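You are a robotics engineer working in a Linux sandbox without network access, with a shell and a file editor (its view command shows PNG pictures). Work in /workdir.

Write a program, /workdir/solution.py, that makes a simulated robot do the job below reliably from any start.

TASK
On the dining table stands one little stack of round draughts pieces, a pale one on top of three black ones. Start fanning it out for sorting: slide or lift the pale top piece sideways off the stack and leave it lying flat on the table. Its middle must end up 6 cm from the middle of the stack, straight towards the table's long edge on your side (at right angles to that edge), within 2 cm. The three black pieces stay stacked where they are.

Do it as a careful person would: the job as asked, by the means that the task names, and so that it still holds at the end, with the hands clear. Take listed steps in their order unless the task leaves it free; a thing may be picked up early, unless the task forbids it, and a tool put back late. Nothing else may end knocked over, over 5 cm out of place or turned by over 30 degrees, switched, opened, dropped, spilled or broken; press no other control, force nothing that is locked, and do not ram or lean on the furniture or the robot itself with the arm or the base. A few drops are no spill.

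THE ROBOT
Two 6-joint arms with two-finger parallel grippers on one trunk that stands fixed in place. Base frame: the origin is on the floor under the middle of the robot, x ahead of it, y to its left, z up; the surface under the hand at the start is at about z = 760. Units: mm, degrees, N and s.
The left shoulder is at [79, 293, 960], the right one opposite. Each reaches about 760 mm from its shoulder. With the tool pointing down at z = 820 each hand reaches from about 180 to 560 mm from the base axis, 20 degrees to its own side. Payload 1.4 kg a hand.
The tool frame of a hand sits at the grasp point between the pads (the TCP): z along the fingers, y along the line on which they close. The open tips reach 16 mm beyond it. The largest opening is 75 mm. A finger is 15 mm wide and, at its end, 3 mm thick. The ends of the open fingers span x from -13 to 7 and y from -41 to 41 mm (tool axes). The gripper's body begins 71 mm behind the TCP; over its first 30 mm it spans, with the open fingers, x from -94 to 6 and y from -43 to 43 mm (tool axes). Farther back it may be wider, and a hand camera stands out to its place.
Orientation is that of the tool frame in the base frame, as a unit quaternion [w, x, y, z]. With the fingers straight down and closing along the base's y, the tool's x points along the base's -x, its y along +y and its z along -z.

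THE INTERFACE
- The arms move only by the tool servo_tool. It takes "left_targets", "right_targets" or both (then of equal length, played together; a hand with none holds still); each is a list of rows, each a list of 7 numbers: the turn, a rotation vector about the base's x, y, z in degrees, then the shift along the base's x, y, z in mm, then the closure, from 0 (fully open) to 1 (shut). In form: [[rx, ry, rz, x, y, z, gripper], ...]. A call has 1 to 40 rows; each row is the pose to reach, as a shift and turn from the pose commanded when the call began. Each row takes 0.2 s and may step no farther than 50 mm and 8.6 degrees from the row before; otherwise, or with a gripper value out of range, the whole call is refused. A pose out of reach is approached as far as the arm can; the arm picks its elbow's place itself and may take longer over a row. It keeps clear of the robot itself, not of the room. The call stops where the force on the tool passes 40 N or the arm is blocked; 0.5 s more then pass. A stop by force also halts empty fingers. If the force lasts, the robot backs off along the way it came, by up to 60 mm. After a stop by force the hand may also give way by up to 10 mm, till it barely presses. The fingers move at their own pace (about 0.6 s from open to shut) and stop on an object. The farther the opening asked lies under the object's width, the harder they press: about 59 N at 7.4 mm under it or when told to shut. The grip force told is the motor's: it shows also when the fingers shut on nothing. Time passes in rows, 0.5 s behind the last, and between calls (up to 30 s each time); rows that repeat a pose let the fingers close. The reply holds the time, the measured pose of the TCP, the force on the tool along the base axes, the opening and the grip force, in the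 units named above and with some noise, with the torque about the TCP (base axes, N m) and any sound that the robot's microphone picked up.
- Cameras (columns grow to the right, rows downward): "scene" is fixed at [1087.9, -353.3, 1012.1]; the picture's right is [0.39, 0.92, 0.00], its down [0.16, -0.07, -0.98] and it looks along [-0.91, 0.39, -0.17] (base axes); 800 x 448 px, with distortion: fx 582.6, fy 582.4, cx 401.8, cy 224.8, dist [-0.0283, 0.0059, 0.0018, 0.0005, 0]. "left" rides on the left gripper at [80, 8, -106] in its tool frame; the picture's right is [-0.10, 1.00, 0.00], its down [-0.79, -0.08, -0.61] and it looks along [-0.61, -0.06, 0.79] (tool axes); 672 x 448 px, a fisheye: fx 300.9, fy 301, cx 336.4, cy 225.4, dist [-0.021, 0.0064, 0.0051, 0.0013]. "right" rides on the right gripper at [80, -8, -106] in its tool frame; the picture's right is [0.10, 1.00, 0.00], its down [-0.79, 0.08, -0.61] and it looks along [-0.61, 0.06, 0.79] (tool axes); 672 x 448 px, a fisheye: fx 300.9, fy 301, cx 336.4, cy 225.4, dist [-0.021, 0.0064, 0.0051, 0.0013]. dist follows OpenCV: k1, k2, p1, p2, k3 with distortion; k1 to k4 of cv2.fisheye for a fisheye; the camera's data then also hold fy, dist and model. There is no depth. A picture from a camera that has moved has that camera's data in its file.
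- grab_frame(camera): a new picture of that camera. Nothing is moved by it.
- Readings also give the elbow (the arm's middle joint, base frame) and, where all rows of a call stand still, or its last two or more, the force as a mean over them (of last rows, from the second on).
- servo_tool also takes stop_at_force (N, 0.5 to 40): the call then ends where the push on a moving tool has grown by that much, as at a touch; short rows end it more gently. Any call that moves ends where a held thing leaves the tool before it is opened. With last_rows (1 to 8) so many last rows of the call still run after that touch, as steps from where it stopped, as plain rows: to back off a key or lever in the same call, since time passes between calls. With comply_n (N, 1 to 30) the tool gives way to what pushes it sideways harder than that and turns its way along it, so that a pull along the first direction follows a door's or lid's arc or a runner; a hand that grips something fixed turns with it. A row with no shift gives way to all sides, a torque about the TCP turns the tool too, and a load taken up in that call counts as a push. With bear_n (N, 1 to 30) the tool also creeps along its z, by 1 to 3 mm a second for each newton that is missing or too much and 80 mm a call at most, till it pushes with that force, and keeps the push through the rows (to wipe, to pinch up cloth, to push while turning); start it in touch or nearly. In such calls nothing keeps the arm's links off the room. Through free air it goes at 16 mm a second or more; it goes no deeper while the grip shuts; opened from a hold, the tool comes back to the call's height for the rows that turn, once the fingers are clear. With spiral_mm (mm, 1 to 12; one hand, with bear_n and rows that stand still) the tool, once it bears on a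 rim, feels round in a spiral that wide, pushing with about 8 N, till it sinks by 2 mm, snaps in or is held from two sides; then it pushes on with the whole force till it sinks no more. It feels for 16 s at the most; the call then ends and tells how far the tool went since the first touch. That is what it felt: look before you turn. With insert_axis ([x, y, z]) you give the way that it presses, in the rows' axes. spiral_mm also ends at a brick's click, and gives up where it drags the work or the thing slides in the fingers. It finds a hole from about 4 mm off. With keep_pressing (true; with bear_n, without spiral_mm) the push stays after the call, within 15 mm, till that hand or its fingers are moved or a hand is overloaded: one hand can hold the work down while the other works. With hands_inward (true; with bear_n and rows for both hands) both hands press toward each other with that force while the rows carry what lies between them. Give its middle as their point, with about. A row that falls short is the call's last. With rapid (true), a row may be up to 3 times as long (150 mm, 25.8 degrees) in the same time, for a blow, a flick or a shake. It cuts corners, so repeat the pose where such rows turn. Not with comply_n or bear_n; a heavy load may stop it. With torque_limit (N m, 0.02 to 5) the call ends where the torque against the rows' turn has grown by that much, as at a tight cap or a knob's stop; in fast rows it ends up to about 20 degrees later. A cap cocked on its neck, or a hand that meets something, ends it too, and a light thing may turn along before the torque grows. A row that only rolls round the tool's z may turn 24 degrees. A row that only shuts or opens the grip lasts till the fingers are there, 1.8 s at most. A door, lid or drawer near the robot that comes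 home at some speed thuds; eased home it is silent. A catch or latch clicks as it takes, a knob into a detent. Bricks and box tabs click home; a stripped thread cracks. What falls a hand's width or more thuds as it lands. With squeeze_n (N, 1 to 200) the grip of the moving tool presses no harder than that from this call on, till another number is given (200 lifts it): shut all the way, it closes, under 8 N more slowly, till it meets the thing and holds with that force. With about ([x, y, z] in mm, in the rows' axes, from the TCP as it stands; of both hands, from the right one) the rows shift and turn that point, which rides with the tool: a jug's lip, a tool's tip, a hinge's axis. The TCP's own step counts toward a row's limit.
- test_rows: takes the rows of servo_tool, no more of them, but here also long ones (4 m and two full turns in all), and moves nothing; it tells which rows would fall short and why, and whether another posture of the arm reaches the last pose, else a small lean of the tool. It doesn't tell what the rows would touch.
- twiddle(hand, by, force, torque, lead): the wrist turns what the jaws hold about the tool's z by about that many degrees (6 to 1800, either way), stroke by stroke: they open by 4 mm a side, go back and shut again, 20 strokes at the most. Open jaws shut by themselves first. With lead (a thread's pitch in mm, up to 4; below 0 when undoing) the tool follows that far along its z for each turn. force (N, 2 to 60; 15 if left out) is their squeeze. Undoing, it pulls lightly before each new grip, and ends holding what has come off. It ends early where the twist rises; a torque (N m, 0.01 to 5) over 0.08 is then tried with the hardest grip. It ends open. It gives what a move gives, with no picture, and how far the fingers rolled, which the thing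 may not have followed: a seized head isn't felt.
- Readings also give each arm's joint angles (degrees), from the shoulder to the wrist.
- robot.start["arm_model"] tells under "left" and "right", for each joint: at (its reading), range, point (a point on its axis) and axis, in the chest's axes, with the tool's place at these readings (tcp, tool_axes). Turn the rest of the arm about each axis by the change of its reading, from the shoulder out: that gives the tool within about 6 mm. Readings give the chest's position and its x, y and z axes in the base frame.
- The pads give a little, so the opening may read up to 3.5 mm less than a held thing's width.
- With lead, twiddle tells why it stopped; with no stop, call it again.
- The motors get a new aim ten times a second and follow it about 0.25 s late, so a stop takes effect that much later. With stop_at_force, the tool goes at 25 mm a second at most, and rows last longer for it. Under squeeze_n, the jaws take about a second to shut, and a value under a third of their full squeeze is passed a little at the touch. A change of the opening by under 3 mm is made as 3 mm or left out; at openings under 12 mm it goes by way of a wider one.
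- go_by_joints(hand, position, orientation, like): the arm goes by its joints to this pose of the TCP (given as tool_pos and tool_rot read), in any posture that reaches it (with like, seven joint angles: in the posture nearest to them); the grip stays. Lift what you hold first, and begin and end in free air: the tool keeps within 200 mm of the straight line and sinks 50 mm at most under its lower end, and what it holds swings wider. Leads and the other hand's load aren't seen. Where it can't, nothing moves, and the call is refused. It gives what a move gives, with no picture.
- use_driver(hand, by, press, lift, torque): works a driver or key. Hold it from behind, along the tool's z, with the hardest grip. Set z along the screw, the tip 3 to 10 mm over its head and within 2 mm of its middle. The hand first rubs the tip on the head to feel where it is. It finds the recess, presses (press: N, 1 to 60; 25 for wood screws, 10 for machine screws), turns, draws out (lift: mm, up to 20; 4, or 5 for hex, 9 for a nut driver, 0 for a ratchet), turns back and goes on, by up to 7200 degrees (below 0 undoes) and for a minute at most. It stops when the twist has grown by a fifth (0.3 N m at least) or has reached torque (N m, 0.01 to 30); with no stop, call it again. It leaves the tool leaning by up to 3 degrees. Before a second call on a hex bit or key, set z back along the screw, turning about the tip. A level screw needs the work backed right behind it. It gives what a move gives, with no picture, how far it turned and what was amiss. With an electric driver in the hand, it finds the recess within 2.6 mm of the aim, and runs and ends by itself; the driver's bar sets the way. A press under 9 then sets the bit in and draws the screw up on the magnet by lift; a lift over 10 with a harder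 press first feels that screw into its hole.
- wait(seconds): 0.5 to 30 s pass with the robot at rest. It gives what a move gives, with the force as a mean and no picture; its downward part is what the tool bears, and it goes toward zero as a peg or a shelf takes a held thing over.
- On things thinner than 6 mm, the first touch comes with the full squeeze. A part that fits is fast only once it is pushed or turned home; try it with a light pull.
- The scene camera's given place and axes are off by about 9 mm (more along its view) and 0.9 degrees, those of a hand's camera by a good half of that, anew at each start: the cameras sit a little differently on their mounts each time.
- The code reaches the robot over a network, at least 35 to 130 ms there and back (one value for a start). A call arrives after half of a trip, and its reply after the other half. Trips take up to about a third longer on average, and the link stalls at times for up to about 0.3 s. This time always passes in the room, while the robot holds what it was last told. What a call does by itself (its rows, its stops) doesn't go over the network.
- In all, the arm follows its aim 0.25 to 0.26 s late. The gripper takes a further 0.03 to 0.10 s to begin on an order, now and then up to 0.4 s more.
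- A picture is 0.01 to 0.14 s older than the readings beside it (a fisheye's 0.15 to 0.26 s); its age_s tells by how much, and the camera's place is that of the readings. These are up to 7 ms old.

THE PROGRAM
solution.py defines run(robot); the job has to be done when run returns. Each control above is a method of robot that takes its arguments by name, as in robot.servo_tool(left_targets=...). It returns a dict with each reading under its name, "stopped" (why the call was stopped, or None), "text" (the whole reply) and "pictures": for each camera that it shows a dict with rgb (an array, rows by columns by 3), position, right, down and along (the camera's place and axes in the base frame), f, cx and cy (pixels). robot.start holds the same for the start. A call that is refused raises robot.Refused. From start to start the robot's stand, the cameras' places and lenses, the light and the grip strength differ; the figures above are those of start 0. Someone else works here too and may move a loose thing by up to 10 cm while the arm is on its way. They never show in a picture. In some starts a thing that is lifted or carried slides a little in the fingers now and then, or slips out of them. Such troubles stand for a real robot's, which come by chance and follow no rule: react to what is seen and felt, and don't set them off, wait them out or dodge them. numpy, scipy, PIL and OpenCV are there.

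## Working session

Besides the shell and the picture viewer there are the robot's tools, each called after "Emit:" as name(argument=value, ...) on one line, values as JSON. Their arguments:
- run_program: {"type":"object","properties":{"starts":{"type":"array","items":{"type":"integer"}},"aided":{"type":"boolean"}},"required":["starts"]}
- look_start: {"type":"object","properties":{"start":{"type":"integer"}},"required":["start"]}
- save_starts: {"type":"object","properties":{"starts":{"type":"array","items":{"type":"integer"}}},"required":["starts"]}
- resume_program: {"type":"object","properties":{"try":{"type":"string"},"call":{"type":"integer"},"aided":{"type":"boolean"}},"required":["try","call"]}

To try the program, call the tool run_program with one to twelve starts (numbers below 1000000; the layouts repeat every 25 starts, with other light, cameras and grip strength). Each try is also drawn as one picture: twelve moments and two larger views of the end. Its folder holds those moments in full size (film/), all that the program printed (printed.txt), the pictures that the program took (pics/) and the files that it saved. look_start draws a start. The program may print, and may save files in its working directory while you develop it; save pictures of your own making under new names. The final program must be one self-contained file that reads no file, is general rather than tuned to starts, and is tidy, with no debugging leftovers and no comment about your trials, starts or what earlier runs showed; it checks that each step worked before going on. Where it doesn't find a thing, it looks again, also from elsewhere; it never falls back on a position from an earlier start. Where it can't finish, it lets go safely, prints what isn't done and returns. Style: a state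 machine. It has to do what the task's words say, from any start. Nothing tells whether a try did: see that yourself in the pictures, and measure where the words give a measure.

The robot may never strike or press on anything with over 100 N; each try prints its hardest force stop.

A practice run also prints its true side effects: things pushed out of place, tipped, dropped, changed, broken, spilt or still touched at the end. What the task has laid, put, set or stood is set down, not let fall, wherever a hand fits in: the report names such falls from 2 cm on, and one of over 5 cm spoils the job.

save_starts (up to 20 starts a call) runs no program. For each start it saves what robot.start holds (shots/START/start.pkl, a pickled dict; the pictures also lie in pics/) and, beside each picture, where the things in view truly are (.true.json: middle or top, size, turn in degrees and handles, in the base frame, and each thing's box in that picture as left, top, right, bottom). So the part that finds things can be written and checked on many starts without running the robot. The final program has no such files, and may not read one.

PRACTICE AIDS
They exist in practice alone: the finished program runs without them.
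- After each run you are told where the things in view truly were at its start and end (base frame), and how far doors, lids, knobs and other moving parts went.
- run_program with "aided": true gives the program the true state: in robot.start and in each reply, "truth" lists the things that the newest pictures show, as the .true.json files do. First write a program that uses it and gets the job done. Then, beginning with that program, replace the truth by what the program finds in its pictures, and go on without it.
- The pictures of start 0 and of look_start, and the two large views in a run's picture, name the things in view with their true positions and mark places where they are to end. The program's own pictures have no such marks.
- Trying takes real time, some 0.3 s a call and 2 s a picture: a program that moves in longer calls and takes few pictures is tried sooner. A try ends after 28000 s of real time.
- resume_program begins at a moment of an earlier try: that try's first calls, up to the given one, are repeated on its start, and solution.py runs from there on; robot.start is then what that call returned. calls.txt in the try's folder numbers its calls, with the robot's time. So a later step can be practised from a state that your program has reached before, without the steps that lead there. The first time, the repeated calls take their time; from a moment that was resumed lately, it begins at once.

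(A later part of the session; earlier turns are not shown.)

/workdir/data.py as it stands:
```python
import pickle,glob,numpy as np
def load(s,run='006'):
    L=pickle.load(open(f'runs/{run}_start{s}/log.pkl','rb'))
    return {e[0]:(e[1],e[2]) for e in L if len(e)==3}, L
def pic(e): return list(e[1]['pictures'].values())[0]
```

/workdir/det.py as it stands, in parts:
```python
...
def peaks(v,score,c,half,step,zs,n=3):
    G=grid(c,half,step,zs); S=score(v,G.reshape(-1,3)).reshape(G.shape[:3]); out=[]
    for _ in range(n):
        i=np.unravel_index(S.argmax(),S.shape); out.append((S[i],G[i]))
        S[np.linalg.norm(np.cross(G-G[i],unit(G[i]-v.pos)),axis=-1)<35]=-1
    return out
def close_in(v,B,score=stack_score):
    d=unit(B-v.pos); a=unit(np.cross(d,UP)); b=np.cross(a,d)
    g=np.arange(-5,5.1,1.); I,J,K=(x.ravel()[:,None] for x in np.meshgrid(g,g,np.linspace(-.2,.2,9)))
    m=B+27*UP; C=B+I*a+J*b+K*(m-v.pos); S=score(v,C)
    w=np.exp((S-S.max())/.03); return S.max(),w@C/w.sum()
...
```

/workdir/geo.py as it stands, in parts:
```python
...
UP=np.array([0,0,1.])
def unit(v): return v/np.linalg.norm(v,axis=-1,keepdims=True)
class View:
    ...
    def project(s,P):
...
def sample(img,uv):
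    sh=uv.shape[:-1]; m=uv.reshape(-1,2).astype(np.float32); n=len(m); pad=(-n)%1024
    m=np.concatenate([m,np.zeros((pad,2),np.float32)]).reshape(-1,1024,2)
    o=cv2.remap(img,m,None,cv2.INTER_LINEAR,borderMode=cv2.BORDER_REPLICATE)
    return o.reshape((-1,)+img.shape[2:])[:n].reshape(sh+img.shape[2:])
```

View /workdir/v/a.png

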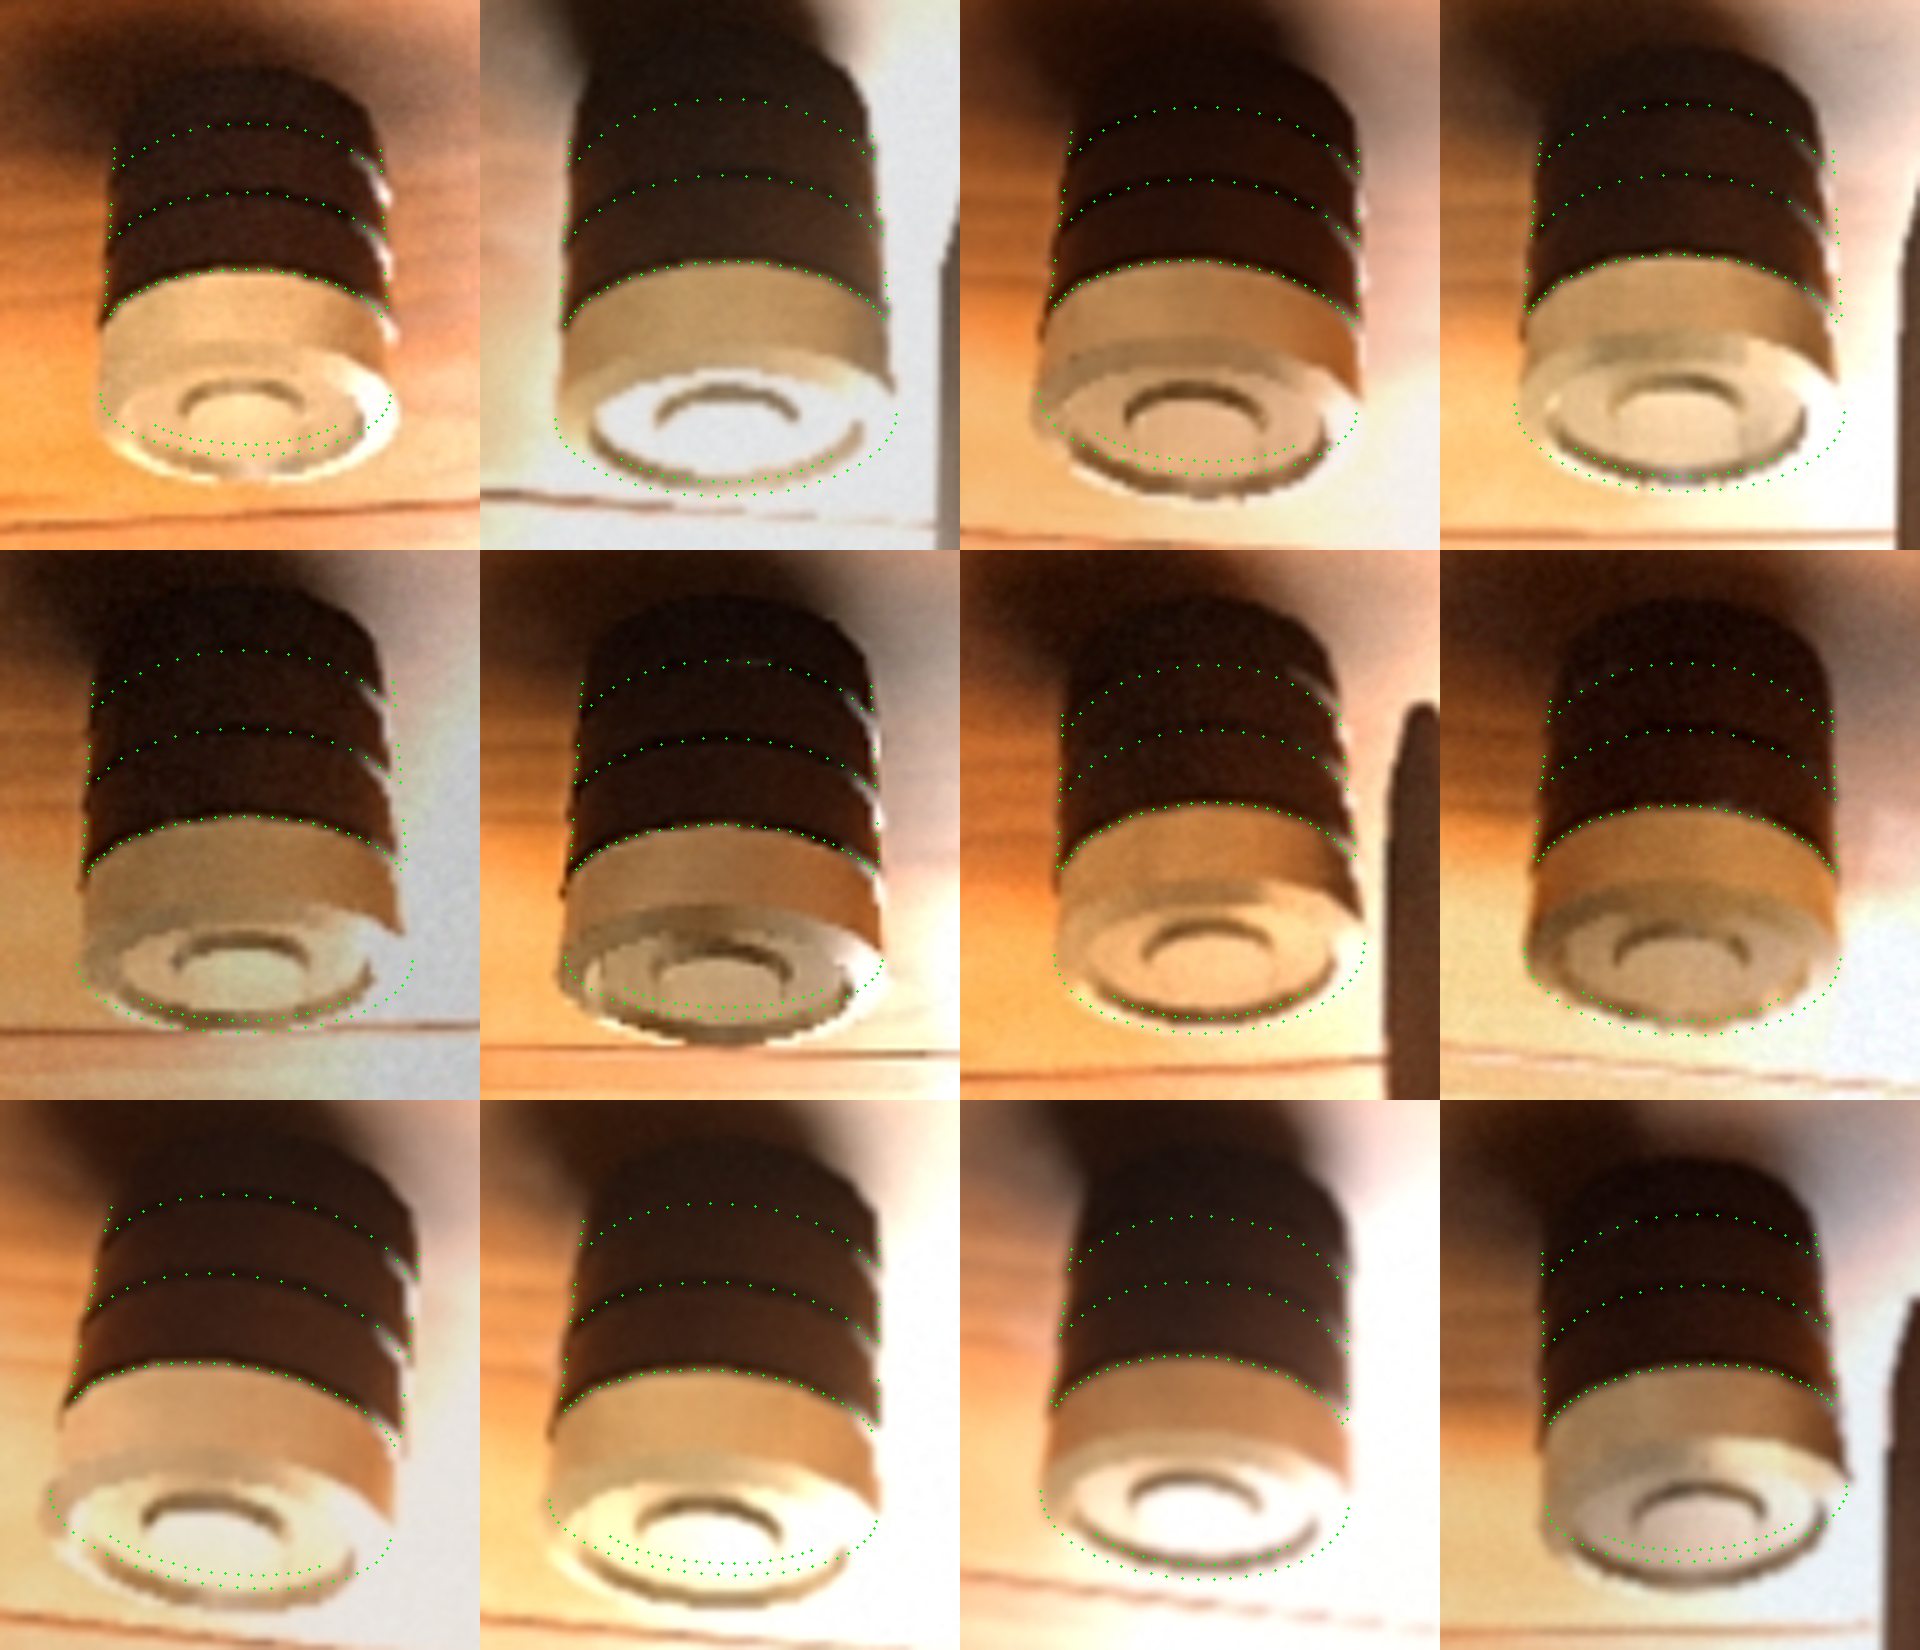

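```bash
cd /workdir; cat > fit2.py <<'E'
from geo import *
from data import *
import det
RAD,TH=16.,9.
SH=dict(zb=27.5,zg=.3,rin=12.8,zin=36.,rb=6.5,zbo=35.5)
def frame(v,B,a):
    d=v.pos-B; d=d-a*(d@a); n=np.linalg.norm(d); e1=d/n
    return e1,np.cross(a,e1),np.arccos(min(RAD/n,0.95))
def model(p0,S):
    """rows: phi, r, z, dphi, dz (tangent), dr, dz (normal), kind"""
    rows=[]
    def add(phi,r,z,tan,nor,kind):
        phi,r,z=np.broadcast_arrays(phi,r,z); n=len(phi)
        rows.append(np.c_[phi,r,z,np.tile([*tan,*nor,kind],(n,1))])
    arc=lambda deg,n:np.radians(np.linspace(-deg,deg,n))
    add(arc(66,29),RAD,S['zb'],(.01,0),(0,1),0)
    z=np.array([3,4.5,6,11.5,13,14.5,16,20.5,22,23.5,25])
    for s in (-1,1): add(s*p0,RAD,z,(0,.1),(1,0),1)
    for zz in (9,18): add(arc(58,15),RAD,zz+S['zg'],(.01,0),(0,1),2)
    add(np.pi+arc(62,21),S['rin'],S['zin'],(.01,0),(1,0),3)
    add(arc(62,11),S['rb'],S['zbo'],(.01,0),(1,0),4)
    return np.concatenate(rows)
def contour(v,x,S,full=True):
    a=axis(x); B=x[:3]-30*a
    e1,e2,p0=frame(v,B,a); M=model(p0,S)
    pt=lambda ph,r,z:v.project(B+(r*np.cos(ph))[:,None]*e1+(r*np.sin(ph))[:,None]*e2+z[:,None]*a)
    P=pt(*M[:,:3].T)
    if not full: return P
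    t=unit(pt(M[:,0]+M[:,3],M[:,1],M[:,2]+M[:,4])-P); n=np.c_[-t[:,1],t[:,0]]
    n*=np.sign(((pt(M[:,0],M[:,1]+M[:,5],M[:,2]+M[:,6])-P)*n).sum(1))[:,None]
    return P,n,M[:,7].astype(int)
def axis(x): return unit(np.array([x[3],x[4],1.]))
def fit(v,C,tilt=(0,0),ts=0.08,S=SH):
    G=cv2.GaussianBlur(v.rgb[...,:2].mean(2),(0,0),0.7); G=np.sqrt(G+4)
    x=np.r_[C,tilt]
    for it,reach in enumerate([7,4,4,3,2,1.5]):
        P,n,kind=contour(v,x,S); s=np.arange(-reach-2,reach+2.01,.25); t=np.c_[n[:,1],-n[:,0]]
        prof=sum(sample(G,P[:,None]+n[:,None]*s[None,:,None]+t[:,None]*k) for k in (-1,0,1))/3
        step=prof[:,11:-5]-prof[:,5:-11]; valley=np.minimum(prof[:,16:],prof[:,:-16])*.5+(prof[:,16:]+prof[:,:-16])/4-prof[:,8:-8]
        R=np.where((kind<2)[:,None],step,valley); s=s[8:-8]
        i=R.argmax(1); j=np.clip(i,1,len(s)-2); k=np.arange(len(P))
        a,b,c=R[k,j-1],R[k,j],R[k,j+1]; off=s[j]+.25*np.clip((a-c)/(2*(a-2*b+c)-1e-9),-1,1)
        w=np.clip(b/np.array([2.,2.,.6,1.,1.])[kind],0,1)*(i==j)*((kind<2)|(it>1))
        Q=P+n*off[:,None]
        ts_=ts if it>1 else min(ts,.01)
        def res(y):
            return np.r_[w*((contour(v,y,S,False)-Q)*n).sum(1),(y[3:]-tilt)/ts_*.3]
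        o=least_squares(res,x,loss='soft_l1' if it<4 else 'cauchy',f_scale=.5,x_scale=[1,1,1,.03,.03],max_nfev=10); x=o.x
    e=((contour(v,x,S,False)-Q)*n).sum(1)
    return x,e,w,kind,Q,n
def seed(v,D,tag):
    t=[t for t in D[tag][1]['truth'] if t['name']=='pale draughts piece' and t['centre'][2]>785][0]
    sc,B=det.peaks(v,det.stack_score,t['centre'],(120,120),3,[750.,770.],1)[0]
    sc,B=det.close_in(v,B); C=B+30*UP
    return v.pos+(C-v.pos)*.88,np.array(t['centre'])
if __name__=='__main__':
    N=pickle.load(open('normals.pkl','rb')); items=[]
    for s in range(12):
        D,L=load(s)
        for tag in ['near','hover','grasp']:
            v=View(pic(D[tag])); C,st=seed(v,D,tag); n=N[s,'look','hover']+N[s,'look','near']+N[s,'near','grasp']
            items.append([v,C,n[:2]/n[2]])
    S=dict(SH); keys=['zg','rin','zin','rb','zbo']
    for rnd in range(4):
        F=[fit(v,C,t,.002,S) for v,C,t in items]
        for it,f in zip(items,F): it[1]=f[0][:3]
        def res(p):
            S2=dict(S,**dict(zip(keys,p[:5]))); out=[]
            for i,((v,C,t),f) in enumerate(zip(items,F)):
                out.append(f[2]*((contour(v,np.r_[p[5+3*i:8+3*i],t],S2,False)-f[4])*f[5]).sum(1))
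            return np.concatenate(out)
        p0=np.r_[[S[k] for k in keys],np.concatenate([f[0][:3] for f in F])]
        m=len(F[0][1]); sp=np.zeros((m*len(F),len(p0)),bool); sp[:,:5]=1
        for i in range(len(F)): sp[m*i:m*i+m,5+3*i:8+3*i]=1
        o=least_squares(res,p0,loss='soft_l1',f_scale=.4,jac_sparsity=sp,max_nfev=30)
        S.update(zip(keys,o.x[:5])); kind=np.concatenate([f[3] for f in F]); w=np.concatenate([f[2] for f in F])
        print({k:round(float(x),2) for k,x in S.items()},[(round(float(np.sum(o.fun[kind==k])/w[kind==k].sum()),2),round(float(np.sqrt(np.sum(o.fun[kind==k]**2)/(w[kind==k]**2).sum())),2),round(float(w[kind==k].mean()),2)) for k in range(5)])
E
python3 fit2.py
```

```text
{'zb': 27.5, 'zg': -0.49, 'rin': 12.79, 'zin': 36.02, 'rb': 6.43, 'zbo': 35.7} [(-0.01, 0.25, 0.93), (-0.03, 0.4, 0.84), (0.03, 0.36, 0.39), (-0.0, 0.17, 0.83), (-0.0, 0.2, 0.89)]
{'zb': 27.5, 'zg': -0.54, 'rin': 12.78, 'zin': 36.04, 'rb': 6.43, 'zbo': 35.7} [(-0.02, 0.24, 0.93), (-0.01, 0.42, 0.85), (0.07, 0.39, 0.42), (-0.0, 0.16, 0.83), (-0.0, 0.19, 0.89)]
{'zb': 27.5, 'zg': -0.55, 'rin': 12.78, 'zin': 36.03, 'rb': 6.44, 'zbo': 35.7} [(-0.02, 0.23, 0.93), (-0.01, 0.42, 0.85), (0.07, 0.39, 0.42), (-0.0, 0.16, 0.83), (-0.0, 0.19, 0.89)]
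{'zb': 27.5, 'zg': -0.55, 'rin': 12.78, 'zin': 36.03, 'rb': 6.43, 'zbo': 35.7} [(-0.02, 0.23, 0.93), (-0.01, 0.42, 0.85), (0.07, 0.39, 0.42), (-0.0, 0.16, 0.83), (-0.0, 0.19, 0.89)]
```

```bash
cd /workdir && ls && cat geo.py data.py det.py
```

```text
data.py
det.py
fit1.py
fit2.py
fits.pkl
geo.py
hom.py
mont.py
normals.pkl
pics
runs
shots
solution.py
start0
summ.py
v
import numpy as np, cv2
from scipy.spatial.transform import Rotation as Rot
from scipy.optimize import least_squares
from scipy import ndimage as ndi
UP=np.array([0,0,1.])
def unit(v): return v/np.linalg.norm(v,axis=-1,keepdims=True)
class View:
    def __init__(s,p):
        s.rgb=np.asarray(p['rgb'],np.float32); s.pos=np.array(p['position'],float)
        s.R=Rot.from_matrix(np.array([p['right'],p['down'],p['along']],float)).as_matrix()
        s.f=np.array([p['f'],p.get('fy',p['f'])]); s.c=np.array([p['cx'],p['cy']])
        s.k=np.array(p.get('dist',[0]*5),float); s.fish=p.get('model')=='fisheye'
    def project(s,P):
        c=(np.asarray(P)-s.pos)@s.R.T; k=s.k
        if s.fish:
            r=np.hypot(c[...,0],c[...,1])+1e-9; t=np.arctan2(r,c[...,2]); t2=t*t
            xy=c[...,:2]*(t*(1+t2*(k[0]+t2*(k[1]+t2*(k[2]+t2*k[3]))))/r)[...,None]
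        else:
            z=np.maximum(c[...,2],1e-3); x=c[...,0]/z; y=c[...,1]/z; r2=np.minimum(x*x+y*y,4)
            g=1+r2*(k[0]+r2*(k[1]+r2*k[4]))
            xy=np.stack([x*g+2*k[2]*x*y+k[3]*(r2+2*x*x),y*g+k[2]*(r2+2*y*y)+2*k[3]*x*y],-1)
        return xy*s.f+s.c
    def rays(s,uv):
        xy=(np.asarray(uv,float)-s.c)/s.f; k=s.k
        d=np.linalg.norm(xy,axis=-1)+1e-9; t=d.copy()
        for _ in range(8):
            t2=t*t; t=d/(1+t2*(k[0]+t2*(k[1]+t2*(k[2]+t2*k[3]))))
        return np.concatenate([xy*(np.sin(t)/d)[...,None],np.cos(t)[...,None]],-1)@s.R
def sample(img,uv):
    sh=uv.shape[:-1]; m=uv.reshape(-1,2).astype(np.float32); n=len(m); pad=(-n)%1024
    m=np.concatenate([m,np.zeros((pad,2),np.float32)]).reshape(-1,1024,2)
    o=cv2.remap(img,m,None,cv2.INTER_LINEAR,borderMode=cv2.BORDER_REPLICATE)
    return o.reshape((-1,)+img.shape[2:])[:n].reshape(sh+img.shape[2:])
import pickle,glob,numpy as np
def load(s,run='006'):
    L=pickle.load(open(f'runs/{run}_start{s}/log.pkl','rb'))
    return {e[0]:(e[1],e[2]) for e in L if len(e)==3}, L
def pic(e): return list(e[1]['pictures'].values())[0]
from geo import *
RAD,TH=16.,9.
def around(v,B,front,side,z):
    e1=unit((v.pos-B)*[1,1,0]); e2=np.cross(UP,e1)
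    front,side,z=(a.ravel()[:,None] for a in np.broadcast_arrays(front,side,z))
    return v.project(B[:,None]+front*e1[:,None]+side*e2[:,None]+z*UP)
def stack_score(v,B):
    L=np.log(cv2.GaussianBlur(v.rgb[...,:2].mean(2),(0,0),0.7)+25)
    ph=np.radians([-52,-25,0,25,52])[:,None]; f,s=RAD*np.cos(ph),RAD*np.sin(ph)
    uv=around(v,B,f,s,np.array([5,12,18,24.]))
    dark=sample(L,uv).reshape(-1,5,4)
    pale=sample(L,around(v,B,f,s,32.))
    top=sample(L,around(v,B,np.array([8,0,0,0,-8.]),np.array([0,-9,0,9,0.]),36.))
    out=sample(L,around(v,B,0.,np.array([[-20.],[20.]]),np.array([17,24.]))).reshape(-1,2,2).mean(2)
    d=dark.mean((1,2))+dark.std((1,2))
    s1=(pale-dark[:,:,3]); s1=np.minimum(s1.mean(1)-s1.std(1),pale.mean(1)-d)
    s2=top.mean(1)-top.std(1)-d
    s3=out-np.maximum(dark[:,[0,4],2:].mean(2),d[:,None])
    parts=np.c_[s1,s2,s3]
    sc=.5*parts.min(1)+.5*np.minimum(parts,1.2).mean(1)
    h,w=L.shape; ok=((uv>2)&(uv<[w-3,h-3])).all((1,2))&((B-v.pos)@v.R[2]>30)
    return np.where(ok,sc,-1)
def grid(c,half,step,zs):
    x=np.arange(-half[0],half[0]+.01,step)+c[0]; y=np.arange(-half[1],half[1]+.01,step)+c[1]
    return np.stack(np.meshgrid(x,y,zs,indexing='ij'),-1)
def peaks(v,score,c,half,step,zs,n=3):
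    G=grid(c,half,step,zs); S=score(v,G.reshape(-1,3)).reshape(G.shape[:3]); out=[]
    for _ in range(n):
        i=np.unravel_index(S.argmax(),S.shape); out.append((S[i],G[i]))
        S[np.linalg.norm(np.cross(G-G[i],unit(G[i]-v.pos)),axis=-1)<35]=-1
    return out
def close_in(v,B,score=stack_score):
    d=unit(B-v.pos); a=unit(np.cross(d,UP)); b=np.cross(a,d)
    g=np.arange(-5,5.1,1.); I,J,K=(x.ravel()[:,None] for x in np.meshgrid(g,g,np.linspace(-.2,.2,9)))
    m=B+27*UP; C=B+I*a+J*b+K*(m-v.pos); S=score(v,C)
    w=np.exp((S-S.max())/.03); return S.max(),w@C/w.sum()
if __name__=='__main__':
    import pickle,json,time
    for s in range(40):
        d=pickle.load(open(f'shots/{s}/start.pkl','rb')); line=''
        for c in ['scene','left','right']:
            for t in json.load(open(f'shots/{s}/pics/000_{c}.true.json'))['things']:
                if t['name']=='pale draughts piece' and t['centre'][2]>785: st=np.array(t['centre'])
        for c in ['scene','left','right']:
            v=View(d['pictures'][c]); t0=time.time()
            pk=peaks(v,stack_score,(460,0),(300,480),4,[760.],2)
            line+=' | '+' '.join('%.2f(%3d)'%(a,np.linalg.norm((b-st)[:2])) for a,b in pk)
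        print(s,line,'%.2f'%(time.time()-t0))
```

```bash
cd /workdir && cat fit2.py hom.py solution.py
```

```text
from geo import *
from data import *
import det
RAD,TH=16.,9.
SH=dict(zb=27.5,zg=.3,rin=12.8,zin=36.,rb=6.5,zbo=35.5)
def frame(v,B,a):
    d=v.pos-B; d=d-a*(d@a); n=np.linalg.norm(d); e1=d/n
    return e1,np.cross(a,e1),np.arccos(min(RAD/n,0.95))
def model(p0,S):
    """rows: phi, r, z, dphi, dz (tangent), dr, dz (normal), kind"""
    rows=[]
    def add(phi,r,z,tan,nor,kind):
        phi,r,z=np.broadcast_arrays(phi,r,z); n=len(phi)
        rows.append(np.c_[phi,r,z,np.tile([*tan,*nor,kind],(n,1))])
    arc=lambda deg,n:np.radians(np.linspace(-deg,deg,n))
    add(arc(66,29),RAD,S['zb'],(.01,0),(0,1),0)
    z=np.array([3,4.5,6,11.5,13,14.5,16,20.5,22,23.5,25])
    for s in (-1,1): add(s*p0,RAD,z,(0,.1),(1,0),1)
    for zz in (9,18): add(arc(58,15),RAD,zz+S['zg'],(.01,0),(0,1),2)
    add(np.pi+arc(62,21),S['rin'],S['zin'],(.01,0),(1,0),3)
    add(arc(62,11),S['rb'],S['zbo'],(.01,0),(1,0),4)
    return np.concatenate(rows)
def contour(v,x,S,full=True):
    a=axis(x); B=x[:3]-30*a
    e1,e2,p0=frame(v,B,a); M=model(p0,S)
    pt=lambda ph,r,z:v.project(B+(r*np.cos(ph))[:,None]*e1+(r*np.sin(ph))[:,None]*e2+z[:,None]*a)
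    P=pt(*M[:,:3].T)
    if not full: return P
    t=unit(pt(M[:,0]+M[:,3],M[:,1],M[:,2]+M[:,4])-P); n=np.c_[-t[:,1],t[:,0]]
    n*=np.sign(((pt(M[:,0],M[:,1]+M[:,5],M[:,2]+M[:,6])-P)*n).sum(1))[:,None]
    return P,n,M[:,7].astype(int)
def axis(x): return unit(np.array([x[3],x[4],1.]))
def fit(v,C,tilt=(0,0),ts=0.08,S=SH):
    G=cv2.GaussianBlur(v.rgb[...,:2].mean(2),(0,0),0.7); G=np.sqrt(G+4)
    x=np.r_[C,tilt]
    for it,reach in enumerate([7,4,4,3,2,1.5]):
        P,n,kind=contour(v,x,S); s=np.arange(-reach-2,reach+2.01,.25); t=np.c_[n[:,1],-n[:,0]]
        prof=sum(sample(G,P[:,None]+n[:,None]*s[None,:,None]+t[:,None]*k) for k in (-1,0,1))/3
        step=prof[:,11:-5]-prof[:,5:-11]; valley=np.minimum(prof[:,16:],prof[:,:-16])*.5+(prof[:,16:]+prof[:,:-16])/4-prof[:,8:-8]
        R=np.where((kind<2)[:,None],step,valley); s=s[8:-8]
        i=R.argmax(1); j=np.clip(i,1,len(s)-2); k=np.arange(len(P))
        a,b,c=R[k,j-1],R[k,j],R[k,j+1]; off=s[j]+.25*np.clip((a-c)/(2*(a-2*b+c)-1e-9),-1,1)
        w=np.clip(b/np.array([2.,2.,.6,1.,1.])[kind],0,1)*(i==j)*((kind<2)|(it>1))
        Q=P+n*off[:,None]
        ts_=ts if it>1 else min(ts,.01)
        def res(y):
            return np.r_[w*((contour(v,y,S,False)-Q)*n).sum(1),(y[3:]-tilt)/ts_*.3]
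        o=least_squares(res,x,loss='soft_l1' if it<4 else 'cauchy',f_scale=.5,x_scale=[1,1,1,.03,.03],max_nfev=10); x=o.x
    e=((contour(v,x,S,False)-Q)*n).sum(1)
    return x,e,w,kind,Q,n
def seed(v,D,tag):
    t=[t for t in D[tag][1]['truth'] if t['name']=='pale draughts piece' and t['centre'][2]>785][0]
    sc,B=det.peaks(v,det.stack_score,t['centre'],(120,120),3,[750.,770.],1)[0]
    sc,B=det.close_in(v,B); C=B+30*UP
    return v.pos+(C-v.pos)*.88,np.array(t['centre'])
if __name__=='__main__':
    N=pickle.load(open('normals.pkl','rb')); items=[]
    for s in range(12):
        D,L=load(s)
        for tag in ['near','hover','grasp']:
            v=View(pic(D[tag])); C,st=seed(v,D,tag); n=N[s,'look','hover']+N[s,'look','near']+N[s,'near','grasp']
            items.append([v,C,n[:2]/n[2]])
    S=dict(SH); keys=['zg','rin','zin','rb','zbo']
    for rnd in range(4):
        F=[fit(v,C,t,.002,S) for v,C,t in items]
        for it,f in zip(items,F): it[1]=f[0][:3]
        def res(p):
            S2=dict(S,**dict(zip(keys,p[:5]))); out=[]
            for i,((v,C,t),f) in enumerate(zip(items,F)):
                out.append(f[2]*((contour(v,np.r_[p[5+3*i:8+3*i],t],S2,False)-f[4])*f[5]).sum(1))
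            return np.concatenate(out)
        p0=np.r_[[S[k] for k in keys],np.concatenate([f[0][:3] for f in F])]
        m=len(F[0][1]); sp=np.zeros((m*len(F),len(p0)),bool); sp[:,:5]=1
        for i in range(len(F)): sp[m*i:m*i+m,5+3*i:8+3*i]=1
        o=least_squares(res,p0,loss='soft_l1',f_scale=.4,jac_sparsity=sp,max_nfev=30)
        S.update(zip(keys,o.x[:5])); kind=np.concatenate([f[3] for f in F]); w=np.concatenate([f[2] for f in F])
        print({k:round(float(x),2) for k,x in S.items()},[(round(float(np.sum(o.fun[kind==k])/w[kind==k].sum()),2),round(float(np.sqrt(np.sum(o.fun[kind==k]**2)/(w[kind==k]**2).sum())),2),round(float(w[kind==k].mean()),2)) for k in range(5)])
from geo import *
from data import *
def top(v,c,z=760,res=0.6,half=150):
    g=np.arange(-half,half,res); X,Y=np.meshgrid(g+c[0],g+c[1]); P=np.stack([X,Y,X*0+z],-1)
    uv=v.project(P); L=np.log(v.rgb[...,1]+10).astype(np.float32)
    im=sample(L,uv); ok=(uv[...,1]>3)&(uv[...,1]<185)&(np.linalg.norm(uv-v.c,axis=-1)<310)
    im=cv2.GaussianBlur(im,(0,0),1.5)-cv2.GaussianBlur(im,(0,0),7)
    return np.clip(128+im*1500,0,255).astype(np.uint8),ok,P
def normal(v1,v2,c):
    a,oa,P=top(v1,c); b,ob,_=top(v2,c)
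    sift=cv2.SIFT_create(contrastThreshold=0.01,edgeThreshold=30)
    k1,d1=sift.detectAndCompute(a,oa.astype(np.uint8)); k2,d2=sift.detectAndCompute(b,ob.astype(np.uint8))
    M=[m for m,n in cv2.BFMatcher().knnMatch(d1,d2,k=2) if m.distance<0.85*n.distance]
    p1=np.float32([k1[m.queryIdx].pt for m in M]); p2=np.float32([k2[m.trainIdx].pt for m in M])
    g=np.linalg.norm(p1-p2,axis=1)<40; p1=p1[g];p2=p2[g]
    H,inl=cv2.findHomography(p1,p2,cv2.RANSAC,2.0)
    m=cv2.erode(ob.astype(np.uint8),np.ones((15,15)))
    bw=cv2.warpPerspective(b,H,a.shape[::-1],flags=cv2.WARP_INVERSE_MAP|cv2.INTER_LINEAR); ow=cv2.warpPerspective(m,H,a.shape[::-1],flags=cv2.WARP_INVERSE_MAP)
    mask=cv2.erode(oa.astype(np.uint8),np.ones((15,15)))&ow
    p=cv2.goodFeaturesToTrack(a,500,0.01,10,mask=mask,blockSize=15)
    q,st,err=cv2.calcOpticalFlowPyrLK(a,bw,p,None,winSize=(31,31),maxLevel=1)
    q=cv2.perspectiveTransform(q,H)[:,0]; p=p[:,0]; g=st[:,0]>0; p=p[g];q=q[g]
    w=lambda p:np.c_[P[0,0,:2]+p*0.6,np.full(len(p),760.)]
    r1=unit(w(p)-v1.pos); r2=unit(w(q)-v2.pos)
    def res(x):
        n=unit(np.array([x[0],x[1],1.])); X=v2.pos+r2*((760-v2.pos[2])/(r2@n))[:,None]
        return (300*(unit(Rot.from_rotvec(x[2:5]).apply(X-v1.pos-x[5:8]))-r1)).ravel()
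    o=least_squares(res,np.zeros(8),loss='soft_l1',f_scale=0.5,x_scale=[.01]*5+[1]*3)
    o=least_squares(res,o.x,loss='cauchy',f_scale=0.3,x_scale=[.01]*5+[1]*3)
    return unit(np.array([*o.x[:2],1.])),np.degrees(o.x[2:5]),o.x[5:],np.median(np.abs(o.fun)),len(p)
if __name__=='__main__':
    out={}
    for s in range(12):
        D,L=load(s); st=np.array([t for t in D['look'][1]['truth'] if t['name']=='pale draughts piece' and t['centre'][2]>785][0]['centre'])
        u=unit(np.array([st[0]-60,st[1]+300,0])); v=np.cross(UP,u)
        for a,b in [('look','hover'),('near','grasp'),('look','near')]:
            n,r,t,e,k=normal(View(pic(D[a])),View(pic(D[b])),st); out[s,a,b]=n
            print(s,a,b,'pitch %.2f roll %.2f'%(np.degrees(n@u),np.degrees(n@v)),np.round(r,1),np.round(t,1),'%.2f'%e,k)
    pickle.dump(out,open('normals.pkl','wb'))
import numpy as np, pickle, time
from scipy.spatial.transform import Rotation as Rot

def pose(r,h):
    q=r[h+'_tool_rot']; return np.array(r[h+'_tool_pos'],float), Rot.from_quat([*q[1:],q[0]])
def down(yaw,pitch): return Rot.from_euler('z',yaw,degrees=True)*Rot.from_euler('y',180-pitch,degrees=True)
def run(robot):
    log=[]
    r=robot.start; h='right'
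    st=np.array([t for t in r['truth'] if t['name']=='pale draughts piece' and t['centre'][2]>785][0]['centre'])
    S={'r':r}
    def mv(p,R,g,step=25,hold=0,h='right',**k):
        p0,R0=pose(S['r'],h)
        d=p-p0; w=(R*R0.inv()).as_rotvec(degrees=True)
        n=int(max(1,np.ceil(np.linalg.norm(d)/step),np.ceil(np.linalg.norm(w)/6)))
        rows=[[*(w*(i+1)/n),*(d*(i+1)/n),g] for i in range(n)]
        rows+=[rows[-1]]*hold
        r=robot.servo_tool(**{h+'_targets':rows},**k); S['r']=r
        log.append(('mv',r))
        return r
    def pic(tag,c=h):
        r=robot.grab_frame(camera=c); log.append((tag,S['r'],r)); return r
    mv(np.array([280,380,990.]),down(10,0),0,h='left')
    yaw=np.degrees(np.arctan2(st[1]+300,st[0]-60))
    R=down(yaw,25)
    u=np.array([np.cos(np.radians(yaw)),np.sin(np.radians(yaw)),0])
    mv(np.array([st[0],st[1],960])-170*u,down(yaw,0),0,hold=2); pic('survey')
    for tag,back,z,g in [('look',70,910,0),('near',25,850,0),('hover',3,815,0),('grasp',3,790,0.1)]:
        p=np.array([st[0],st[1],z])-back*u-16*R.apply([0,0,1])
        mv(p,R,g,step=15); mv(p,R,g,hold=2)
        pic(tag)
    for i in range(10):
        z0=S['r']['right_tool_pos'][2]
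        r=robot.servo_tool(right_targets=[[0,0,0,0,0,-3.5,0.1],[0,0,0,0,0,-7,0.1],[0,0,0,0,0,-7,0.1]]); S['r']=r; log.append(('dn',r))
        if z0-r['right_tool_pos'][2]<1.0: break
    pic('touch'); pic('touchscene','scene')
    r=robot.servo_tool(right_targets=[[0,0,0,0,0,10*i,0.1] for i in range(1,11)])
    pickle.dump(log,open('log.pkl','wb'))
```

```bash
cd /workdir && sed -i 's/^SH=.*/SH=dict(zb=27.5,zg=-.55,rin=12.78,zin=36.03,rb=6.43,zbo=35.7)/' fit2.py && cat > ev2.py <<'E'
from fit2 import *
N=pickle.load(open('normals.pkl','rb')); out={}
for s in range(12):
    D,L=load(s); n=unit(N[s,'look','hover']+N[s,'look','near']+N[s,'near','grasp'])
    line=''
    for tag in ['look','near','hover','grasp','touch']:
        r=D[tag][0]; v=View(pic(D[tag])); C,st=seed(v,D,tag if tag!='touch' else 'touch')
        u=unit(np.array([st[0]-60,st[1]+300,0])); w_=np.cross(UP,u)
        x,e,w,kind,Q,nn=fit(v,C); a=axis(x); out[s,tag]=x
        d=x[:3]-np.r_[st[:2],790]
        line+=' | %5.1f %5.1f (%5.1f %5.1f %5.1f) %.2f'%(np.degrees(a@u),np.degrees(a@w_),d@u,d@w_,d[2],np.sqrt((e*e*w).sum()/w.sum()))
    print('%2d %5.1f %5.1f'%(s,np.degrees(n@u),np.degrees(n@w_)),line)
pickle.dump(out,open('fits.pkl','wb'))
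E
python ev2.py
python - <<'E'
from data import *
import cv2
ims=[]
for s in [0,1,4,7]:
    D,L=load(s)
    ims.append(np.hstack([pic(D[t])['rgb'][:300,160:510] for t in ['near','hover','grasp','touch']]))
cv2.imwrite('v/a.png',np.vstack(ims)[...,::-1])
E
```

```text
 0   0.9   2.2  |  -1.7   4.0 ( 19.4  -5.2 -20.3) 0.42 |  -0.3   3.9 ( 15.9  -4.4 -15.1) 0.37 |   0.3   3.2 ( 13.9  -4.9 -11.8) 0.41 |   0.6   2.5 ( 14.3  -3.5 -10.5) 0.38 |   0.7   2.6 ( 14.0  -2.3  -9.8) 0.32
 1  -3.9  -1.2  |  -5.8  -1.4 ( 15.3  25.8  13.3) 0.30 |  -4.0  -1.1 (  8.2  23.5  13.6) 0.27 |  -3.8  -1.2 (  5.0  22.3  13.6) 0.28 |  -4.0  -1.1 (  4.3  22.6  14.4) 0.30 |  -3.6  -1.1 (  2.7  21.7  13.9) 0.31
 2  -1.5  -0.7  |   9.9   0.1 ( 11.5   5.0 -12.3) 0.56 |  -1.4  -0.9 (  4.6   2.6  -3.6) 0.27 |  -1.9  -0.8 (  3.6   2.7  -2.1) 0.24 |  -1.0  -1.2 (  2.9   2.2  -0.8) 0.36 |  -0.8  -1.4 (  2.2   1.8  -0.5) 0.32
 3  -6.2  -0.6  |   5.6   3.2 ( 28.0  13.8   1.6) 0.46 |  -5.2  -0.6 ( 16.6  10.9   5.7) 0.29 |  -5.2  -0.5 ( 11.8   9.3   5.1) 0.29 |  -5.4  -0.5 (  9.7  10.3   6.4) 0.30 |  -5.5  -0.6 (  8.5  10.5   5.7) 0.24
 4  -1.0   4.1  |  -2.7   4.2 ( 13.4  -4.9   0.3) 0.31 |  -2.2   3.9 ( 10.2  -5.2   3.4) 0.30 |  -1.6   4.0 (  8.4  -3.8   5.1) 0.31 |  -1.5   3.7 (  8.1  -1.2   6.5) 0.31 |  -1.6   3.7 (  7.8  -1.3   6.2) 0.28
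 5  -0.1   1.3  |   0.3   1.4 (  6.7   0.8  -3.2) 0.26 |  -0.4   1.9 (  5.5   0.9   0.1) 0.25 |   0.5   1.3 (  4.1  -0.0   2.4) 0.26 |   0.3   1.2 (  4.8   1.4   3.4) 0.31 |   0.8   1.1 (  4.5   2.1   4.2) 0.29
 6  -6.3   0.7  |   6.2   3.2 ( 41.2  18.1  -2.3) 0.55 |  -6.6   1.0 ( 23.9  16.6   6.1) 0.29 |  -6.5   0.8 ( 19.6  17.2   5.5) 0.33 |  -6.4   0.5 ( 16.3  18.1   6.9) 0.28 |  -6.5   0.6 ( 15.2  17.8   6.2) 0.29
 7  -1.6  -0.7  |  10.1   2.8 ( 22.6   8.4 -17.6) 0.51 |  -2.1  -0.5 ( 12.8   6.8  -6.2) 0.28 |  -1.0  -0.9 ( 11.3   6.4  -4.7) 0.28 |  -1.3  -0.6 ( 11.1   5.6  -4.2) 0.33 |  -1.1  -0.4 ( 10.5   6.1  -3.8) 0.31
 8   4.2  -3.1  |   2.7  -2.6 (-15.1  -0.4 -18.4) 0.32 |   4.2  -2.8 (-14.4  -4.6  -8.9) 0.30 |   4.4  -2.8 (-12.1  -6.3  -5.6) 0.35 |   4.6  -3.6 (-10.5  -7.7  -4.4) 0.28 |   4.5  -3.5 ( -7.2  -9.0  -3.8) 0.32
 9  -3.3  -2.7  |   9.3  -1.0 ( 14.9   9.8  -7.1) 0.48 |  -3.5  -2.7 (  3.3   9.7   4.5) 0.23 |  -3.2  -2.7 (  1.3   9.3   5.4) 0.30 |  -3.1  -2.8 (  0.6   6.1   6.9) 0.29 |  -2.7  -3.1 ( -0.0   5.3   7.1) 0.32
10   0.1  -0.8  |  -1.8  -0.4 ( 17.1   2.5 -15.9) 0.45 |  -1.0  -1.0 ( 11.3   3.3  -8.2) 0.31 |  -0.4  -1.2 ( 10.3   2.9  -6.0) 0.29 |  -0.9  -1.1 ( 11.8   2.4  -5.3) 0.33 |  -0.1  -1.3 ( 11.1   2.7  -4.6) 0.28
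11  -5.5   2.1  |   6.3   6.4 ( 28.8  16.8  -2.7) 0.43 |  -5.6   1.8 ( 18.1  16.3   3.0) 0.31 |  -5.0   1.8 ( 13.0  16.4   3.9) 0.27 |  -4.9   1.8 ( 11.2  17.7   4.8) 0.30 |  -5.1   1.8 ( 10.3  18.7   3.9) 0.35
```

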